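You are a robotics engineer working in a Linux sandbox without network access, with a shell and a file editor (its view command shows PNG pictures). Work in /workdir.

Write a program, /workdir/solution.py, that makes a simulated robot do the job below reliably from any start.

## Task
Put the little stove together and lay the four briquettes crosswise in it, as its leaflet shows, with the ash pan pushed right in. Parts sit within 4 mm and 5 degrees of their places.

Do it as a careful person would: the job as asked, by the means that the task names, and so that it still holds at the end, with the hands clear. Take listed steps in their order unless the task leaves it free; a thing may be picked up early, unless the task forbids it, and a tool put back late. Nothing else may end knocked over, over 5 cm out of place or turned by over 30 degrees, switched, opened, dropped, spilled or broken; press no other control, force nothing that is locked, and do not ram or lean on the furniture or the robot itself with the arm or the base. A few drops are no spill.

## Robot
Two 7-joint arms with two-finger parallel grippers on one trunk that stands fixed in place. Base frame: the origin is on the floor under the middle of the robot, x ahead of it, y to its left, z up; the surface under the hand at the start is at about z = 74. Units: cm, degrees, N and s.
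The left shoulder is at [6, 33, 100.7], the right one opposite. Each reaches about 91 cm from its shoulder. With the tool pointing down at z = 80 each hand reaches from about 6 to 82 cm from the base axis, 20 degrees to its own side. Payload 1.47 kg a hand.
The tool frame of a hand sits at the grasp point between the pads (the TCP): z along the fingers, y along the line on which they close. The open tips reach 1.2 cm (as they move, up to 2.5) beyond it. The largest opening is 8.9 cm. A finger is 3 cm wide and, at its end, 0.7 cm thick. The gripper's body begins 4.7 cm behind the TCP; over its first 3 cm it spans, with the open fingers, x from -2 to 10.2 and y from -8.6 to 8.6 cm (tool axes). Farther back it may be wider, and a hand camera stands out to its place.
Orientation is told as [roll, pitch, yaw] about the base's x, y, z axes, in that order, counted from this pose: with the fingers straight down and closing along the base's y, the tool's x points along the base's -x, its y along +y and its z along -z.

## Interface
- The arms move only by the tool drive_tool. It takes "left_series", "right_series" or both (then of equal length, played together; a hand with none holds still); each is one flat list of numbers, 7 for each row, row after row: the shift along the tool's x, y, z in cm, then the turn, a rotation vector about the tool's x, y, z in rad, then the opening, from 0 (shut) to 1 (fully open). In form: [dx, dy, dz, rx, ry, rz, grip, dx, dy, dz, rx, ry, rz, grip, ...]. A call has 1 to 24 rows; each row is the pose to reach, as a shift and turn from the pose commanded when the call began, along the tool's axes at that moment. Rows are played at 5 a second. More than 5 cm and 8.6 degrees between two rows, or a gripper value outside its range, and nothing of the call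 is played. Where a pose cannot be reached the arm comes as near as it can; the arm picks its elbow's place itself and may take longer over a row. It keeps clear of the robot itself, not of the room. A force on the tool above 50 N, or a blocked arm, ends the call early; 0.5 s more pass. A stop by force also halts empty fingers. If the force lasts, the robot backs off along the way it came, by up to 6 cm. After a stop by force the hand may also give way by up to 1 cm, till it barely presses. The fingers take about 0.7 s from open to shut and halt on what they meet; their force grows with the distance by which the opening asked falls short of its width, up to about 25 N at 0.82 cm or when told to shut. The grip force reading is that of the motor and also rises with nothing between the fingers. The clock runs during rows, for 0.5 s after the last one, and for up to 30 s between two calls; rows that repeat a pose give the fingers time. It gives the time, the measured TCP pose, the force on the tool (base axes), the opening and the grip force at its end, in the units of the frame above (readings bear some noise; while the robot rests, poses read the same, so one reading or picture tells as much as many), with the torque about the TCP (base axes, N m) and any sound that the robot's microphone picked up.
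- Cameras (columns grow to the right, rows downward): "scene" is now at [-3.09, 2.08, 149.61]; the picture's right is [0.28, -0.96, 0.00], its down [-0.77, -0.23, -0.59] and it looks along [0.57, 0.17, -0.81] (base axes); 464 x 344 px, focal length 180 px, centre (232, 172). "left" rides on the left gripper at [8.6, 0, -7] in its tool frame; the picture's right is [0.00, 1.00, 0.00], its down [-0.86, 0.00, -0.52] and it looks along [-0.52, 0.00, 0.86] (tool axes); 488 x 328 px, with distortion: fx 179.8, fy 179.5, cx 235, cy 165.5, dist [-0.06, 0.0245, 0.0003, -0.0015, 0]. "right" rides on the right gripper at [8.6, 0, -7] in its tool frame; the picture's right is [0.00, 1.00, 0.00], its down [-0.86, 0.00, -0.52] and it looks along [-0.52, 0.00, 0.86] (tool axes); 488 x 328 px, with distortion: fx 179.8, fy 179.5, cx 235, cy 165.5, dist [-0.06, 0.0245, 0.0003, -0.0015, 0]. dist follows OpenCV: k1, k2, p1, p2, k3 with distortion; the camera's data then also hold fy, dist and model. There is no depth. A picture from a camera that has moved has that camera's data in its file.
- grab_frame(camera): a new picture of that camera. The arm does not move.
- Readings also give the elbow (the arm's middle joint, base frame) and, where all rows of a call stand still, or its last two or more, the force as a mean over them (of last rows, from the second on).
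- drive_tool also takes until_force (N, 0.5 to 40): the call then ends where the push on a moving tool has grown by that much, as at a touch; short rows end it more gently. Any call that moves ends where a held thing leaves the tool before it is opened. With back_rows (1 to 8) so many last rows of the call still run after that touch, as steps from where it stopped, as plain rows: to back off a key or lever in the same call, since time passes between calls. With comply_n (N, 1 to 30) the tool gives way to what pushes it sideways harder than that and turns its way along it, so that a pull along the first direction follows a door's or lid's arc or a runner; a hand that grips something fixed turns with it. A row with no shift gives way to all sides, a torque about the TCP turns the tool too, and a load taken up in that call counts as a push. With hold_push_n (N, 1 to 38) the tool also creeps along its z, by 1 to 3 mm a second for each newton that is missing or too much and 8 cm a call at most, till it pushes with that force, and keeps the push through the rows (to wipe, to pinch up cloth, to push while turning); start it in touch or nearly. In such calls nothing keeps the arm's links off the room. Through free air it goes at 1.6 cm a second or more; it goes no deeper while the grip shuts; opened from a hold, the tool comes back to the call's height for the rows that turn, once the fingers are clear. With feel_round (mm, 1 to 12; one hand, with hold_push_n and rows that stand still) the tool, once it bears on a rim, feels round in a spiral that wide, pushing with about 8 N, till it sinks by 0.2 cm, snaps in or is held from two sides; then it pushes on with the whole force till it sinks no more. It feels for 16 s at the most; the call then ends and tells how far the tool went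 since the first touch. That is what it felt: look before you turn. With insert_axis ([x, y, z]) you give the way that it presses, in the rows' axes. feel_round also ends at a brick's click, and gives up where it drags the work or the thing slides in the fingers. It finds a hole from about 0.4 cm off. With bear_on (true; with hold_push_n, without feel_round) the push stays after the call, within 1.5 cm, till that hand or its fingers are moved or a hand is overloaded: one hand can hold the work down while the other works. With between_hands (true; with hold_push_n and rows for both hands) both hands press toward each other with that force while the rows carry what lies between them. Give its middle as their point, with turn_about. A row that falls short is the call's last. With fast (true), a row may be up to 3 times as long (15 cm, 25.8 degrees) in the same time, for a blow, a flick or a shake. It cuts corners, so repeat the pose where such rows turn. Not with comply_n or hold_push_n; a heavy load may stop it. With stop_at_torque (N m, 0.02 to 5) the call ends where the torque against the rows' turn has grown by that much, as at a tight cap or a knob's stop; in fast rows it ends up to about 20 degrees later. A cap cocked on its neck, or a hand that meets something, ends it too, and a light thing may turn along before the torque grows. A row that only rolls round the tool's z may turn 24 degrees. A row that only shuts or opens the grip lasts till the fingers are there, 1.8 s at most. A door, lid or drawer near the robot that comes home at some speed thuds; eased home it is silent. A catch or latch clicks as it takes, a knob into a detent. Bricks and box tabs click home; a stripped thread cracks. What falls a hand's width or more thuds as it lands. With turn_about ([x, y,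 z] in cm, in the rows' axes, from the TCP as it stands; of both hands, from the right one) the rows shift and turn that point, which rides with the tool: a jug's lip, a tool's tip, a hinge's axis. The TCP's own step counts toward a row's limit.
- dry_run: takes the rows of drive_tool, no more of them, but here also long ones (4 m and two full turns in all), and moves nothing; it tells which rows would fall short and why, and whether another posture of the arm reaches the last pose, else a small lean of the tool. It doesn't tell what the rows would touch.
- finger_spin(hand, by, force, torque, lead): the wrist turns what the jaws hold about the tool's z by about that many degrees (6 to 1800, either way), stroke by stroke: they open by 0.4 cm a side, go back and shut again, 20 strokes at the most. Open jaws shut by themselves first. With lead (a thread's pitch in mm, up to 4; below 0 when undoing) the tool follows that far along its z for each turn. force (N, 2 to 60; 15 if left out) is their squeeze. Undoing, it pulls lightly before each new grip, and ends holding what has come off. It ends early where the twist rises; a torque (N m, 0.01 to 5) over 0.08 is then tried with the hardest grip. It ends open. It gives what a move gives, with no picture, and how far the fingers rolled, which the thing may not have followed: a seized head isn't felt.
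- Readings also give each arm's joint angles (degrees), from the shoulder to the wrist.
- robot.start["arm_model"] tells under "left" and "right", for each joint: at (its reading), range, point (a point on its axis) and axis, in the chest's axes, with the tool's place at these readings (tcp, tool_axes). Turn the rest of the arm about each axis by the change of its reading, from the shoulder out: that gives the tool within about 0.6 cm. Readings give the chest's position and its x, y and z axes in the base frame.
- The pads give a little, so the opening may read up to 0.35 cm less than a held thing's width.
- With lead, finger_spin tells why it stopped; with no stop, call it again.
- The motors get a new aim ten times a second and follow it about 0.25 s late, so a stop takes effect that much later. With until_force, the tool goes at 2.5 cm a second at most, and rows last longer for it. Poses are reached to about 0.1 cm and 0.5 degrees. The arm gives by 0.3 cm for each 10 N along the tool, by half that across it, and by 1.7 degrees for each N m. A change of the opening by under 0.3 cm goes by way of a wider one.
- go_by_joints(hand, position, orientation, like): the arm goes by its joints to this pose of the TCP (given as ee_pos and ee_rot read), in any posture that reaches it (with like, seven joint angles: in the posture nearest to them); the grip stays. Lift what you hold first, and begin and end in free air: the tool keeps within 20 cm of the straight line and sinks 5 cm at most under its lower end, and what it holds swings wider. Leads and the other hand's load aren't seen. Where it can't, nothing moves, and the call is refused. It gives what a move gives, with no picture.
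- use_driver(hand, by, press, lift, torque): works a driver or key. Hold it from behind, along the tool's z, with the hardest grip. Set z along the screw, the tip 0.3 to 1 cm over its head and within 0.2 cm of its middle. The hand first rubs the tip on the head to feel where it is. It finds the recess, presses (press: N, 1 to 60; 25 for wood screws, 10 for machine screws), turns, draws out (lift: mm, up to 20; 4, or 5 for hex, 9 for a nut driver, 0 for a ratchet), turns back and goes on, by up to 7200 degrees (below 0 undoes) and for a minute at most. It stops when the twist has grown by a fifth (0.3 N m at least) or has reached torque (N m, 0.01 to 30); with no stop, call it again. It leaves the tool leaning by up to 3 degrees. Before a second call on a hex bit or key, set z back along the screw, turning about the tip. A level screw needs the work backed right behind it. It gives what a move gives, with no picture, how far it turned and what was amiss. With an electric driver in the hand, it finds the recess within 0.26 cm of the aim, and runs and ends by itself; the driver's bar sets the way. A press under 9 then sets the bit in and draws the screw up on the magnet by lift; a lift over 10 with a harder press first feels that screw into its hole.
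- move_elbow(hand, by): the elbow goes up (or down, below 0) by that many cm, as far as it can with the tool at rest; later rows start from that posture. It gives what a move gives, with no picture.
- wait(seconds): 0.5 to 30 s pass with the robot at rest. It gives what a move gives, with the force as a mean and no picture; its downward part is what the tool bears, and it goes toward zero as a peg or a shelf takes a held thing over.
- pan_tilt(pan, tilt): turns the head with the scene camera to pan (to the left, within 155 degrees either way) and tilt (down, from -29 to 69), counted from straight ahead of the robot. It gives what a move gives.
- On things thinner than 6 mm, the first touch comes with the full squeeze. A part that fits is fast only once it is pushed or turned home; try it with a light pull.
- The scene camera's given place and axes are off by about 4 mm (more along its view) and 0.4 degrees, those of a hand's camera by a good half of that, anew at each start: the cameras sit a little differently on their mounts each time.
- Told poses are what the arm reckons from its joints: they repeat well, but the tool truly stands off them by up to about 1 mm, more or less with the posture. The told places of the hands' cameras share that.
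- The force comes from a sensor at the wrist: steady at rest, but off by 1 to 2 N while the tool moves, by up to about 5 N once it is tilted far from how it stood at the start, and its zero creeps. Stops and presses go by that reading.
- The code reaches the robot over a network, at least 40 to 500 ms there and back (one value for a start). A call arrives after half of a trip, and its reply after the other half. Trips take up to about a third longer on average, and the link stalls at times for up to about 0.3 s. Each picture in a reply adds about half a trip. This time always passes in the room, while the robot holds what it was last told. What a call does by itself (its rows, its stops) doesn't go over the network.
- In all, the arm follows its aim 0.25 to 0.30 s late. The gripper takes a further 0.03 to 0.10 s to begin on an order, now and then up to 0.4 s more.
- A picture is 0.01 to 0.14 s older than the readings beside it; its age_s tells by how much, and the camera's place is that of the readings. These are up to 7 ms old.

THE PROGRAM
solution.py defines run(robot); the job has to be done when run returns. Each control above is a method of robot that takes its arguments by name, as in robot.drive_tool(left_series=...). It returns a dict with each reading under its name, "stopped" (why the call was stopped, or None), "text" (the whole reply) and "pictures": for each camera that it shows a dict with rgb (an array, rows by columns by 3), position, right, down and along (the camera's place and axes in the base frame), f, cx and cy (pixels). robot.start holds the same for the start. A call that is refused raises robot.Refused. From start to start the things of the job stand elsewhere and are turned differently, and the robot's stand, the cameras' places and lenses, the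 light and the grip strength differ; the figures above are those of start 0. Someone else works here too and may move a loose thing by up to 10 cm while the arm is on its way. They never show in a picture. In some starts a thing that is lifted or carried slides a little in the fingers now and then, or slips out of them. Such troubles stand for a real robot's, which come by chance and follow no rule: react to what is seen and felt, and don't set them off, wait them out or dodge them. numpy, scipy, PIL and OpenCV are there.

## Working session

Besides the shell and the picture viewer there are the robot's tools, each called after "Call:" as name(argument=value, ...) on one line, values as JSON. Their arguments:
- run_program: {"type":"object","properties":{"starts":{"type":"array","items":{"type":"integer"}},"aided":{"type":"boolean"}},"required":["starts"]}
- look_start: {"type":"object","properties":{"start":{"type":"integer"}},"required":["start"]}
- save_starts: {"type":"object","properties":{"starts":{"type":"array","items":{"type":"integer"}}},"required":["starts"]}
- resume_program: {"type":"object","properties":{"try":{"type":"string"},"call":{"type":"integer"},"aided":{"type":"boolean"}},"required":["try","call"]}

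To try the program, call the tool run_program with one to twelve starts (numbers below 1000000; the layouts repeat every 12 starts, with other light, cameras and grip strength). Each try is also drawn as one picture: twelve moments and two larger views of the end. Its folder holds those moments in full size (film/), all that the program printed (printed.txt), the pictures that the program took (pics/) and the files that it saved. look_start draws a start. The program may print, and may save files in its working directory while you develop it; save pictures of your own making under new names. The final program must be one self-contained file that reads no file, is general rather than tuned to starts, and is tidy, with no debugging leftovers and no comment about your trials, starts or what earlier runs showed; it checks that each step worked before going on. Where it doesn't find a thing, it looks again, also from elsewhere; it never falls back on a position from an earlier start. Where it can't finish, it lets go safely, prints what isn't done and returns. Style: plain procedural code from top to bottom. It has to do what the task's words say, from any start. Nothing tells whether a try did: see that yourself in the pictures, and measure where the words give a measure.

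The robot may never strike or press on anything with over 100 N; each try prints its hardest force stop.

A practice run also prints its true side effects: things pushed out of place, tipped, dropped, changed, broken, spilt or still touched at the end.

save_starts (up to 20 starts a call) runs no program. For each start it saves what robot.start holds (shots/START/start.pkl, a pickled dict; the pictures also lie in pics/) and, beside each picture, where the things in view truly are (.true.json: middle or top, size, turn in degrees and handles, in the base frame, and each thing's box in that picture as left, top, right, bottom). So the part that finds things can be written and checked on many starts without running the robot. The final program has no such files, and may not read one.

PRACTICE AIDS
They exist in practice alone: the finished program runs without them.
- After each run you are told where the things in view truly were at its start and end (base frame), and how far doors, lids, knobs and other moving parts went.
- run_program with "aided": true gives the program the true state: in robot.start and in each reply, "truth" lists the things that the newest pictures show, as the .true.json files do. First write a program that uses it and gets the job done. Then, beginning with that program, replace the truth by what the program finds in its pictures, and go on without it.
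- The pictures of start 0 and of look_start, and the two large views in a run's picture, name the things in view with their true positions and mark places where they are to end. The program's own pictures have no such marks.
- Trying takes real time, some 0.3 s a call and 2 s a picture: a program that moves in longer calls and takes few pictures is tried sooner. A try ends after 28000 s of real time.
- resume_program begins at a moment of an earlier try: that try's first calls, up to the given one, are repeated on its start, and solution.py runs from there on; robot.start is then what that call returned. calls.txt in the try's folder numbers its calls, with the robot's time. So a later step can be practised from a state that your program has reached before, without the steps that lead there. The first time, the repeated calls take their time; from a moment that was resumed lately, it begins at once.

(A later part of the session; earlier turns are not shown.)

```bash
cd /workdir && cat src/f_job.py
```

```text
# ---------------------------------------------------------------- getting about

def go(hand, *poses, **options):
    """A move that nothing should stop."""
    stopped = move(hand, *poses, **options)
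    if stopped:
        raise Trouble(f"the {hand} hand was stopped: {stopped}")


def aloft(hand, T):
    """The pose, raised until hand and load pass over everything."""
    points = skin(hand_boxes(4.0), 9)
    if hand in state["held"]:
        part = state["held"][hand]
        points = np.concatenate([points, placed(inv(part["grip"]), skin(SHAPES[part["kind"]], 20))])
    for _ in range(3):
        T = raised(T, max(TABLE + OVERHEAD - placed(in_reach(hand, T), points)[:, 2].min(), 0))
    return in_reach(hand, T)


def rise(hand):
    now = state["aim"][hand]
    top = aloft(hand, now)
    steps = [in_reach(hand, raised(now, height)) for height in np.arange(3, top[2, 3] - now[2, 3] - 1, 3)]
    if top[2, 3] > now[2, 3] + 0.5:
        go(hand, *steps, top, step=3.2)


def park(hand):
    """Takes a hand out of the other's way, and its arm back to the elbow-up posture."""
    if hand not in state["parked"]:
        spot, yaw = [36, 55 * SIDE[hand], 106], wrap(180 + 36 * SIDE[hand])
        rise(hand)
        if hand in state["used"]:
            go(hand, flat(*spot, yaw) @ DOWN, step=4.6)
        call("go_by_joints", hand=hand, position=spot, orientation=[0, 0, yaw], like=[-36, -20, 0, 120, 0, 80, 0])
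        state["aim"][hand] = flat(*spot, yaw) @ DOWN
        note_tool(hand, read_tool(hand), 0)
        state["parked"].add(hand)


def travel(hand, T, width=None):
    """Brings the tool over the pose, clear of all that stands on the bench."""
    park(HANDS[1 - HANDS.index(hand)])
    state["parked"].discard(hand)
    state["used"].add(hand)
    rise(hand)
    go(hand, aloft(hand, T), step=3.2 if hand in state["held"] else 4.6, width=width)


def look_at(hand, point, distance, roll, pitch=20):
    T = flat(0, 0, 0, bearing(hand, point) + 180 + roll) @ pose(turn=(0, pitch, 0)) @ DOWN
    T[:3, 3] = point - placed(T, CAMERA[:3, 3] + distance * np.array([-0.34, 0, 0.94]))
    travel(hand, T, None if hand in state["held"] else FULL_OPENING)
    return look(hand)


# ---------------------------------------------------------------- looking round

# Spots on the bench to look at, for the left hand, and the wrist's roll: a first round and a second.
ROUNDS = [[(42, 22, -60), (68, 31, 0), (62, 6, 60)], [(40, 4, 30), (50, 42, 50), (70, 16, -50)]]


def free_hand_first():
    return sorted(HANDS, key=lambda hand: hand in state["parked"])


def look_at_frame(hand):
    return [look_at(hand, placed(frame_pose(), (0, 0, 6)), 24, roll, pitch)
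            for roll, pitch in ((-115, 10), (-60, -10), (0, 15), (60, -10), (115, 10))]


def nearer_hand():
    return min(HANDS, key=lambda hand: norm(frame_pose()[:3, 3] - SHOULDER[hand]) + 8 * (hand in state["parked"]))


def calibrate(views):
    """Measures how the cameras sit on their mounts, from close looks at the frame from all sides."""
    for hand in free_hand_first():
        views = views + look_at_frame(hand)
    for _ in range(2):
        set_frame(fit_frame(frame_pose(), views, on_table(0.2, 1), True)[0])


def survey(closely=False):
    """Finds the frame and the loose parts; with closely it also checks what is in the stove."""
    views, close, found = [], [], False
    state["lost"] = former = [p for p in parts if not p["built"]] + state["lost"]
    for spots in ROUNDS:
        for hand in free_hand_first():
            own = [look_at(hand, np.array([x, SIDE[hand] * y + 3, TABLE]), 36, SIDE[hand] * roll)
                   for x, y, roll in spots]
            if hand not in state["wood"]:
                learn_wood(hand, own)
            views += own
        first = not parts
        parts[:] = [p for p in parts if p["built"]]
        map_bench(views)
        found = find_frame(views)
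        if not found:
            continue
        if first:
            calibrate(views)
        elif closely and not close:
            close = look_at_frame(nearer_hand())
            measure_frame(close)
        for part in still_lost([p for p in former if in_stove(p)]):
            find_again(part, close)
        find_on_bench(views)
        for search in (find_again, find_fallen):
            for part in still_lost(former):
                search(part, views + close)
        map_clutter(views)
        if not missing_kinds():
            break
    if not found:
        raise Trouble("the frame is not in sight")
    state["lost"] = list(still_lost(former))
    if close:
        check_stove(close)


def measure_frame(views):
    F, share = fit_frame(frame_pose(), views, np.array([0.3, 0.3, 0.08, 0.15, 0.15, 1.5]))
    if share < 0.45:
        raise Trouble("the frame is not where it was")
    set_frame(F)


def on_dark(part):
    """Whether the part is a briquette in the stove, where little of its outline shows."""
    return part["kind"] == "briquette" and in_stove(part)


def least_share(part):
    return 0.25 if on_dark(part) else 0.42


def measure_loose(part, views):
    """Measures a part that lies loose; the last picture alone has to bear it out."""
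    spread = on_table(0.1, 1) if on_dark(part) else on_table(0.4, 3)
    T, share = fit(part["kind"], part["pose"], views, spread, things(part))
    if min(share, fit(part["kind"], T, views[-1:], on_table(0.03, 0.2), things(part))[1]) < least_share(part):
        raise Trouble(f"the {part['kind']} is not where it was")
    part["pose"] = T


def corners(kind):
    return skin(SHAPES[kind], 30)


def apart(kind, A, B):
    """How far a part's corners are apart in two poses."""
    return norm(placed(A, corners(kind)) - placed(B, corners(kind)), axis=1).max()


def measure_held(hand, view, swung=False):
    """Measures how the part sits in the fingers, in which it may have slid or swung."""
    part, tool = state["held"][hand], tool_pose(hand)
    kind, others, start = part["kind"], things(part), tool @ inv(part["taken"])
    if kind == "briquette":
        dark = [(bounds(p["kind"]), p["pose"]) for p in parts if p is not part and LOOKS[p["kind"]][0] == "dark"]
        view = {**view, "clear": view["clear"] * uncovered(view, dark)}
    T, share = fit(kind, start, [view], np.array([0.25, 0.06, 0.25, 0.5, 0.5, 0.5]), others, about=tool)
    if kind != "briquette" and (swung or share < 0.65 or kind == "pan"):
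        wide = fit(kind, start, [view], np.array([0.6, 0.08, 0.6, 0.7, 4, 0.7]), others, about=tool)
        if wide[1] > share + (0 if swung else 0.05):
            T, share = wide
        if share < 0.45:
            raise Trouble(f"the {kind} sits askew in the fingers")
    if gap(T, start)[1] > 2.5:
        part["taken"] = inv(T) @ tool
    elif apart(kind, T, start) > 0.4:
        part["taken"] = pose((inv(T) @ tool)[:3, 3] - part["taken"][:3, 3]) @ part["taken"]
    part.update(pose=T, grip=inv(T) @ tool)


def off_place(part, step):
    """By how many cm and degrees a part is off a place."""
    middle = pose(bounds(part["kind"])[0].mean(0))
    return min((gap(part["pose"] @ middle, frame_pose() @ PLACES[step][1] @ flat(0, 0, 0, flip) @ middle)
                for flip in flips(part["kind"])), key=lambda off: off[1])


def measure_placed(part, views):
    """Measures a part that has been let go in the stove. Returns whether the pictures bear it out."""
    spread = (0.3, 0.3, 0.2, 1, 1, 2)
    if part["kind"] == "briquette":   # one picture shows little of it but how far it has rolled
        spread = (0.2, 0.25, 0.03, 0.1, 0.3, 3) if len(views) > 1 else (0.01, 0.25, 0.03, 0.1, 0.3, 1)
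    T, share = fit(part["kind"], part["pose"], views, np.array(spread), things(part))
    if share > 0.4:
        part["pose"] = T
    return share > 0.4


def sits_right(part, step, slack=1.0):
    distance, angle = off_place(part, step)
    return distance < slack * (0.3 if part["kind"] == "briquette" else 0.35) and angle < slack * 3.3


def check_stove(views, slack=1.3):
    """Counts as loose again what has left its place, and then also the rests that lie over it."""
    built = [(p, LAYERS[p["step"]]) for p in parts[1:] if p["built"]]
    layers = {layer for _, layer in built}
    covered = 5 in layers or any(astray(p) for p in parts)
    for part, layer in built:
        if not part["built"] or layer in (1, 2) and layer + 1 in layers:
            continue
        seen = measure_placed(part, views)
        if not sits_right(part, part["step"], slack) or not (seen or covered and layer < 5):
            for loose in [part] + [p for p, above in built if above == 5 and 0 < layer < 5]:
                loose.update(built=False, step=None)


# ---------------------------------------------------------------- taking and putting

# Heights over its place at which a part is lined up, how closely, and how far it then has to drop freely
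LEVELS = {"grate": [(9.9, 0.1, 8.7), (1.2, 0.08, 0.8)], "briquette": [(1.2, 0.12, 0.1)],
          "narrow tile": [(9.2, 0.07, 1.8)], "wide tile": [(9.2, 0.07, 1.8)], "pot rest": [(2.1, 0.08, 1.4)]}
NUDGES = [(0, 0), (0, 0), (0.12, 0), (-0.12, 0), (0, 0.12), (0, -0.12), (0.25, 0), (-0.25, 0)]


def release(hand, width):
    """Opens the fingers a little way, gently, and draws them off upward."""
    state["held"].pop(hand, None)
    for play in (0.35, 0.7):
        set_grip(hand, width + play)
    go(hand, backed_off(state["aim"][hand], 4.5), step=1.5)


def way_out(part):
    """The level shift that frees a part to be lifted: out of the frame's mouth, or from under the shelf."""
    body = placed(part["pose"], corners(part["kind"]))
    x, y, z = placed(inv(frame_pose()), body).T
    if part["kind"] == "pan" and abs(x).max() < 9 and y.max() < 7 and z.max() < 5:
        return -frame_pose()[:3, 1] * max(y.max() + 9, 0)
    return np.array([-1, 0, 0]) * max(body[:, 0].max() + 0.8 - SHELF_EDGE, 0) * (body[:, 2].max() < TABLE + 4.2)


def take(part, hand, hold, pick, grip):
    """Measures a loose part from close by, grips it, checks the grip and lifts it free."""
    kind = part["kind"]
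    travel(hand, backed_off(part["pose"] @ pick, 4.5), hold.wide)
    views = [look(hand)]
    measure_loose(part, views)
    go(hand, backed_off(part["pose"] @ pick, 4.5), step=3, until_force=8)
    measure_loose(part, views + [look(hand)])
    unloaded = upward_force(hand)
    stopped = move(hand, backed_off(part["pose"] @ pick, 3.5), part["pose"] @ pick, step=1, until_force=6)
    if stopped and gap(tool_pose(hand), part["pose"] @ pick)[0] > 0.45:
        raise Trouble(f"the fingers met something on their way to the {kind}")
    for _ in range(3):   # fingertips that bear on something jam as they shut
        if upward_force(hand) > unloaded + 0.7:
            go(hand, raised(state["aim"][hand], 0.1))
    set_grip(hand, 0)
    view, tool = look(hand), tool_pose(hand)
    off = inv(part["pose"] @ pick) @ tool
    grip = grip @ pose(off[:3, 3] * (1, 0, 1), turn_of(off) * (0, 1, 0))
    share = fit(kind, tool @ inv(grip), [view], np.array([0.1, 0.1, 0.1, 1, 0.5, 1]), things(part), about=tool)[1]
    if abs(opening(hand) - hold.width) > 0.45 or share < least_share(part):
        release(hand, max(opening(hand), hold.width))
        raise Trouble(f"the fingers missed the {kind}")
    out = way_out(part)
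    part.update(hold=hold, grip=grip, taken=grip, home=None if astray(part) else pose(out) @ part["pose"])
    state["held"][hand] = part
    go(hand, *[pose(shift) @ state["aim"][hand] for shift in (0.4 * UP, out + 0.4 * UP, out + 3 * UP)], step=1)


def misfit(part, goal):
    """How far the part's lower corners are from where they would be at the goal, seen from above."""
    foot = corners(part["kind"])
    foot = foot[foot[:, 2] < 1.2]
    return abs(placed(inv(goal) @ part["pose"], foot) - foot)[:, :2].max()


def line_up(hand, seat, closely, swung=False):
    """Brings the held part to a pose in the frame, measuring both in the same picture."""
    part = state["held"][hand]
    for _ in range(4):
        go(hand, frame_pose() @ seat @ part["grip"], step=1, until_force=6)
        view = look(hand)
        measure_held(hand, view, swung)
        measure_frame([view])
        if misfit(part, frame_pose() @ seat) < closely:
            break


def sink(hand, goal, force):
    """Lowers the held part straight to the goal's height, or until it bears. Returns the height left."""
    part = state["held"][hand]
    move(hand, raised(state["aim"][hand], goal[2, 3] - part["pose"][2, 3]), step=0.3, until_force=force)
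    return part["pose"][2, 3] - goal[2, 3]


def has_swung(hand):
    """Whether the held part has caught at one end and swung round in the fingers."""
    part = state["held"][hand]
    view = look(hand)
    T, share = fit(part["kind"], part["pose"], [view], np.array([0.1, 0.08, 0.1, 0.7, 6, 0.7]), things(part),
                   about=tool_pose(hand) @ pose((0, 0, 1.3)))
    return gap(T, part["pose"])[1] > 3


def lower_in(hand, seat):
    """Lowers the held part into its seat from above; where it catches, it goes up and is lined up anew."""
    part = state["held"][hand]
    kind = part["kind"]
    travel(hand, frame_pose() @ seat @ part["grip"])
    view = look(hand)
    measure_held(hand, view)
    measure_frame([view])
    for height, closely, drop in LEVELS[kind]:
        for attempt, nudge in enumerate(NUDGES):
            line_up(hand, seat @ pose((*nudge, height)), closely, attempt > 0)
            over = state["aim"][hand]
            short = sink(hand, frame_pose() @ raised(seat, height - drop), 3)
            if short < 0.25 and not ("tile" in kind and has_swung(hand)):
                break
            go(hand, over, step=1)
        else:
            raise Trouble(f"the {kind} catches on its way down")
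    if sink(hand, frame_pose() @ raised(seat, -0.4), 3 if kind == "briquette" else 7) > 1.3:
        raise Trouble(f"the {kind} does not go down into its place")


def slide_in(hand, seat):
    """Slides the held pan through the frame's mouth until it stops."""
    part = state["held"][hand]

    def before(distance, aside, height):
        return frame_pose() @ seat @ pose((-distance, aside, height)) @ part["grip"]

    travel(hand, before(PAN_RUN, 0, 0))
    for height in (3, 0.4):
        measure_held(hand, look(hand))
        go(hand, before(PAN_RUN, 0, height), step=1, until_force=6)
    for attempt, aside in enumerate((0, 0, 0.2, -0.2, 0.4, -0.4)):
        measure_held(hand, look(hand), attempt > 0)
        go(hand, before(PAN_RUN, aside, 0.4), step=1)
        move(hand, before(3, aside, 0.4), step=0.5, until_force=4)
        if gap(part["pose"], frame_pose() @ seat)[0] < 9:
            break
        go(hand, before(PAN_RUN, aside, 0.4), step=1)
    else:
        raise Trouble("the pan catches at the frame's mouth")
    line_up(hand, seat @ pose((-3, 0, 0.3)), 0.2)
    for force in (3, 5):
        move(hand, before(-0.3, 0, 0.1), step=0.2, until_force=force)
        if (inv(frame_pose() @ seat) @ part["pose"])[0, 3] > -0.15:
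            break


def push_pan(pan):
    """Pushes the pan right in, with shut fingers against the end of its handle. Returns whether a hand got at it."""
    home, options = frame_pose() @ PLACES[0][1], []
    start = pose((min((inv(home) @ pan["pose"])[0, 3], 0) - 1.5, 0, 0))
    for hand, yaw, lean in itertools.product(HANDS, (90, 270), range(-10, 30, 5)):
        press = pose((-6.1, 0, 1.5), (0, -lean, 0)) @ flat(0, 0, 0, yaw) @ DOWN @ pose((0, 0, -tip_reach(0)))
        tools = [raised(home @ start @ press, 8), home @ start @ press, home @ press]
        cost = max(strain(hand, T) + crowding(T, 0, things(pan)) for T in tools)
        options.append((cost + abs(lean) / 5 + 3 * (hand in state["parked"]), hand, press))
    cost, hand, press = min(options, key=lambda option: option[0])
    if cost >= TOUCH:
        return False
    travel(hand, home @ start @ press, 0)
    measure_frame([look(hand)])
    home = frame_pose() @ PLACES[0][1]
    go(hand, raised(home @ start @ press, 3), home @ start @ press, step=1.5, until_force=6)
    move(hand, home @ pose((1, 0, 0)) @ press, step=0.2, until_force=3.5)
    reached = (inv(home) @ tool_pose(hand) @ inv(press))[0, 3]
    go(hand, home @ start @ press, raised(home @ start @ press, 5), step=1.5)
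    if reached > 0.6:
        raise Trouble("the fingers missed the pan's handle")
    pan["pose"] = home @ pose((min(reached, 0), 0, 0))
    return True


def put_down(hand, spot):
    """Sets the held part down on a spot, and lets it go once it bears."""
    part = state["held"][hand]
    spot = spot @ flat(0, 0, 0, best_goal(hand, part, part["hold"], part["grip"], spot, False)[1])
    travel(hand, spot @ part["grip"])
    go(hand, raised(spot, 3) @ part["grip"], step=2, until_force=8)
    sink(hand, raised(spot, -0.5), 3)
    release(hand, part["hold"].width)


def let_go():
    """Puts what a hand still holds back where it came from, or on a free spot."""
    for hand, part in list(state["held"].items()):
        go(hand, pose(way_out(part)) @ state["aim"][hand], step=1)
        spots = free_spots(part) if part["home"] is None else [part["home"]]
        spots = (T for T in spots if best_goal(hand, part, part["hold"], part["grip"], T, False)[0] < TOUCH)
        spot = next(spots, part["home"])
        if spot is None:
            raise Trouble(f"there is no room to put the {part['kind']} down")
        put_down(hand, spot)


def set_aside(part, spots):
    """Moves a part to the first of the spots to which a hand can bring it."""
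    for spot in spots[::1 + len(spots) // 12]:
        cost, *grasp = best_grasp(part, spot, False)
        if cost < FAR:
            take(part, *grasp)
            return put_down(grasp[0], spot)
    raise Trouble(f"no hand can move the {part['kind']}")


def in_stove(part):
    x, y, _ = placed(inv(frame_pose()) @ part["pose"], skin(SHAPES[part["kind"]], 2)).T
    return bool(((abs(x) < 8) & (abs(y) < 7.2)).any())


def astray(part):
    """Whether a loose part lies in the stove, or on something else than the bench or the rack."""
    return not part["built"] and (in_stove(part) or part["pose"][2, 3] > TABLE + 1.3 or part["pose"][2, 2] < 0.995)


def leave_in(hand, part, seat):
    """Lets a part go in its place and measures it there. Returns whether the picture bears it out."""
    release(hand, part["hold"].width)
    part["pose"] = frame_pose() @ seat
    view = look(hand)
    measure_frame([view])
    return measure_placed(part, [view])


def centre_briquette(hand, part, goal):
    """Shuts the fingers squarely round a briquette that has rolled aside, which shoves it to its goal."""
    axis, grip = pose((0, 0, 1.75)), part["grip"]
    square = axis @ pose(turn=(-np.degrees(np.arctan(grip[2, 1] / grip[1, 1])), 0, 0)) @ inv(axis) @ grip
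    square[1, 3] = 0
    if strain(hand, raised(goal @ square, 4.5)) < FAR:
        grip = square
    halfway = goal @ pose((0, (inv(goal) @ part["pose"])[1, 3] / 2, 0)) @ grip
    go(hand, backed_off(halfway, 4.5), step=1, width=part["hold"].wide)
    go(hand, halfway, goal @ grip, step=1, until_force=6)
    set_grip(hand, 0)


def build_in(step):
    """Fetches a part for this step, puts it in its place, and looks whether it sits right.

    A part that is hard to get at is first brought nearer. A finished layer of briquettes is checked as a whole.
    """
    kind, seat = PLACES[step]
    loose = [p for p in parts if p["kind"] == kind and not p["built"]]
    if not loose:
        raise Trouble(f"no {kind} is in sight")
    options = [(best_grasp(part, frame_pose() @ seat, True), part) for part in list(filter(astray, loose)) or loose]
    (cost, *grasp), part = min(options, key=lambda option: option[0][0])
    if cost >= (TOUCH if kind == "briquette" and not part.get("fetched") else FAR):
        part["fetched"] = True
        return set_aside(part, [T for T in free_spots(part) if abs(T[1, 3]) < 12 and T[0, 3] < 60])
    hand = grasp[0]
    take(part, *grasp)
    seat = seat @ flat(0, 0, 0, best_goal(hand, part, part["hold"], part["grip"], frame_pose() @ seat, True)[1])
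    (slide_in if kind == "pan" else lower_in)(hand, seat)
    seen = leave_in(hand, part, seat)
    if kind == "briquette" and 0.2 < off_place(part, step)[0] < 0.8:
        centre_briquette(hand, part, frame_pose() @ seat)
        seen = leave_in(hand, part, seat)
    if not (seen and count_in(part, step)):
        raise Trouble(f"the {kind} does not sit right")
    if kind == "briquette" and all(LAYERS[other] != LAYERS[step] for other in open_steps()):
        views = look_at_frame(hand)
        measure_frame(views)
        check_stove(views, 1)


def count_in(part, step):
    """Counts the part as built in if it lies in this place."""
    if part["kind"] == PLACES[step][0] and sits_right(part, step):
        part.update(built=True, step=step)
    return part["built"]


# ---------------------------------------------------------------- moving the frame

POST_WIDTH = 2.6


def pull_frame(post, pull):
    """Takes the frame by a post and draws it over the bench."""
    position, heading = level(frame_pose())
    path = [lifted(*drawn(position, heading, post, pull * s)) for s in np.linspace(0.001, 1, 9)]
    corner, options = np.sign([post.real, post.imag, 1]), []
    for hand, yaw, lean in itertools.product(HANDS, (0, 90, 180, 270), (0, -8, 8)):
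        site = corner * ((7.3, 5.7, 9.0) if yaw % 180 else (6.5, 6.5, 9.0))
        grip = pose(site, (0, 0, yaw)) @ pose(turn=(0, lean, 0)) @ DOWN @ pose((0, 0, -tip_reach(POST_WIDTH)))
        askew = abs(np.sin(np.angle(heading * 1j / pull) + np.radians(yaw)))
        cost = max(strain(hand, raised(F @ grip, 4)) for F in path) + 3 * askew + abs(lean) / 2
        options.append((cost + crowding(path[0] @ grip, 5.0, things()), hand, grip))
    cost, hand, grip = min(options, key=lambda option: option[0])
    if cost >= TOUCH:
        raise Trouble("no hand can take hold of the frame")
    travel(hand, frame_pose() @ grip, 5.0)
    measure_frame([look(hand)])
    go(hand, raised(frame_pose() @ grip, 5), frame_pose() @ grip, step=1, until_force=6)
    set_grip(hand, 0)
    if abs(opening(hand) - POST_WIDTH) > 0.5:
        release(hand, 4.3)
        raise Trouble("the fingers missed the frame")
    position, heading = level(frame_pose())
    path = [lifted(*drawn(position, heading, post, pull * s)) @ grip for s in np.linspace(0, 1, int(abs(pull)) + 2)[1:]]
    move(hand, *path, step=1.3)
    set_frame(lifted(*level(tool_pose(hand) @ inv(grip))))
    state["shaken"] = True
    release(hand, 4.3)


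def make_room(step):
    """Sees to it that the hands reach the places to come, and that the pan has a free run."""
    needed = PLACES[step:] if step else PLACES[:1]
    for _ in range(6):
        position, heading = level(frame_pose())
        blocked = step == 0 and in_pans_way(obstacle_map()[0], position, heading)
        if beyond_reach(position, heading, needed) < 1 and not blocked:
            return
        pulls, blockers = plan_frame(needed, PLACES[step:])
        if blockers:
            set_aside(blockers[0], free_spots(blockers[0], pulls))
        elif pulls:
            pull_frame(*pulls[0])
        else:
            return
        survey()


# ---------------------------------------------------------------- the job

def work_on(step):
    """Does the next thing toward a step. Parts that have gone astray are dealt with first, from the top down."""
    kind = PLACES[step][0]
    strays = sorted(filter(astray, parts),
                    key=lambda p: (p["kind"] != "pan") * placed(p["pose"], core(p["kind"]))[:, 2].mean())
    if strays and any(count_in(strays[0], other) for other in open_steps() if LAYERS[other] == LAYERS[step]):
        return
    if strays and (strays[-1]["kind"] != kind or len(strays) > 1):
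        set_aside(strays[-1], free_spots(strays[-1]))
        return survey(closely=True)
    if strays and kind == "pan" and off_place(strays[0], 0)[0] < 8 and push_pan(strays[0]) and count_in(strays[0], 0):
        return
    if not strays and step < 2 and len(open_steps()) == len(PLACES) - step:
        make_room(step)
        if step == 1 and state.pop("shaken", False):
            push_pan(next(p for p in parts if p["step"] == 0))
    build_in(step)


def withdraw():
    """Empties both hands and parks them. What cannot be put back is lowered until it bears, and let go there."""
    try:
        let_go()
    except Trouble as trouble:
        print(f"Setting down on the spot, as {trouble}.")
        for hand, part in list(state["held"].items()):
            sink(hand, pose((0, 0, TABLE - 0.5)), 3)
            release(hand, part["hold"].width)
    for hand in HANDS:
        park(hand)


def run(robot):
    """Works through the leaflet's steps. After any trouble it frees its hands and takes stock afresh."""
    state.update(robot=robot, reading=robot.start, grip={hand: 1.0 for hand in HANDS}, held={}, parked=set(),
                 used=set(), mount={hand: np.eye(4) for hand in HANDS}, wood={}, rack=[], lost=[])
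    state["tool"] = {hand: read_tool(hand) for hand in HANDS}
    state["aim"] = dict(state["tool"])
    parts.clear()
    for attempt in range(14):
        try:
            withdraw()
            survey(closely=attempt > 0)
            for _ in range(3 * len(PLACES)):
                if open_steps():
                    work_on(open_steps()[0])
            check_stove(look_at_frame(nearer_hand()))
            if not open_steps():
                break
        except Trouble as trouble:
            print(f"Looking again, as {trouble}.")
    try:
        withdraw()
    except Trouble as trouble:
        print(f"The hands are not clear: {trouble}.")
    left = [PLACES[step][0] for step in open_steps()]
    print("Not in place: " + ", ".join(left) if left else "The stove is together.")
```

```bash
cd /workdir && cp solution.py solution_031.py && rm -rf src_031 && cp -r src src_031 && cat endchk.py && cat drops.py
```

```text
# lines: start | frame x y yaw | then pan, grate, 4 briquettes, 2 narrow, 2 wide, 2 rests as x y z yaw
import sys, numpy as np
def judge(line):
    f=line.split('|'); name=f[0].strip(); fx,fy,fa=map(float,f[1].split())
    P=np.array([list(map(float,p.split())) for p in f[2].split(',')]); assert len(P)==12
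    c=(P[:,0]+1j*P[:,1]-fx-1j*fy)
    best=None
    for d in np.linspace(-.5,.5,11):
        q=c*np.exp(-1j*np.radians(fa+d))-1.75j
        kinds=['pan','grate']+['b']*4+['n']*2+['w']*2+['r']*2
        G={'pan':[(-3.7j,76.3,0,360)],'grate':[(0,79.2,0,180)],'b':[(2.68j,80.7,0,180),(-2.68j,80.7,0,180),(2.68,84.2,90,180),(-2.68,84.2,90,180)],
           'n':[(7.62,83.2,90,180),(-7.62,83.2,90,180)],'w':[(6.82j,83.2,0,180),(-6.82j,83.2,0,180)],'r':[(5.72,88.6,0,360),(-5.72,88.6,180,360)]}
        out=[];used=set()
        for k,z,p in zip(kinds,q,P):
            e=[(np.hypot(abs(z-g),p[2]-h),abs((p[3]-fa-d-a+m/2)%m-m/2),i) for i,(g,h,a,m) in enumerate(G[k])]
            e=min(e);used.add((k,e[2]));out.append((k,*e[:2]))
        s=sum(o[1] for o in out[6:])
        if best is None or s<best[0]: best=(s,out,len(used))
    _,out,n=best
    w=max(out,key=lambda o:o[1]);a=max(out,key=lambda o:o[2])
    print(name,'places',n,'worst %s %.2f cm, %s %.1f deg'%(w[0],w[1],a[0],a[2]),'|',' '.join('%s%.2f'%(o[0][0],o[1]) for o in out))
for l in sys.stdin:
    if l.strip(): judge(l)


# ---- dev: deliberate drops
_DROPS = {'grate': 2, 'pot rest': 3}
_travel0 = travel
def travel(hand, T, width=None):
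    part = state['held'].get(hand)
    if part and sys._getframe(1).f_code.co_name in ('lower_in', 'slide_in') and _DROPS.get(part['kind'], 0) > 0:
        _DROPS[part['kind']] -= 1
        rng = np.random.default_rng(int(abs(part['pose'][0, 3]) * 1000))
        rise(hand)
        rows = rows_between(hand, state['aim'][hand], aloft(hand, T), SIDE[hand] * state['reading'][hand + '_joint angles'][6], 1.0)[0]
        k = max(len(rows) - 1 - int(rng.choice([0, rng.uniform(0, 8), rng.uniform(4, 16)])), 0)
        go(hand, rows[k], step=3.2)
        _p('DROP', part['kind'], k, len(rows), part['pose'][:3, 3], placed(inv(frame_pose()), part['pose'][:3, 3]))
        state['held'].pop(hand); set_grip(hand, part['hold'].wide)
        raise Trouble('dropped')
    _travel0(hand, T, width)
```

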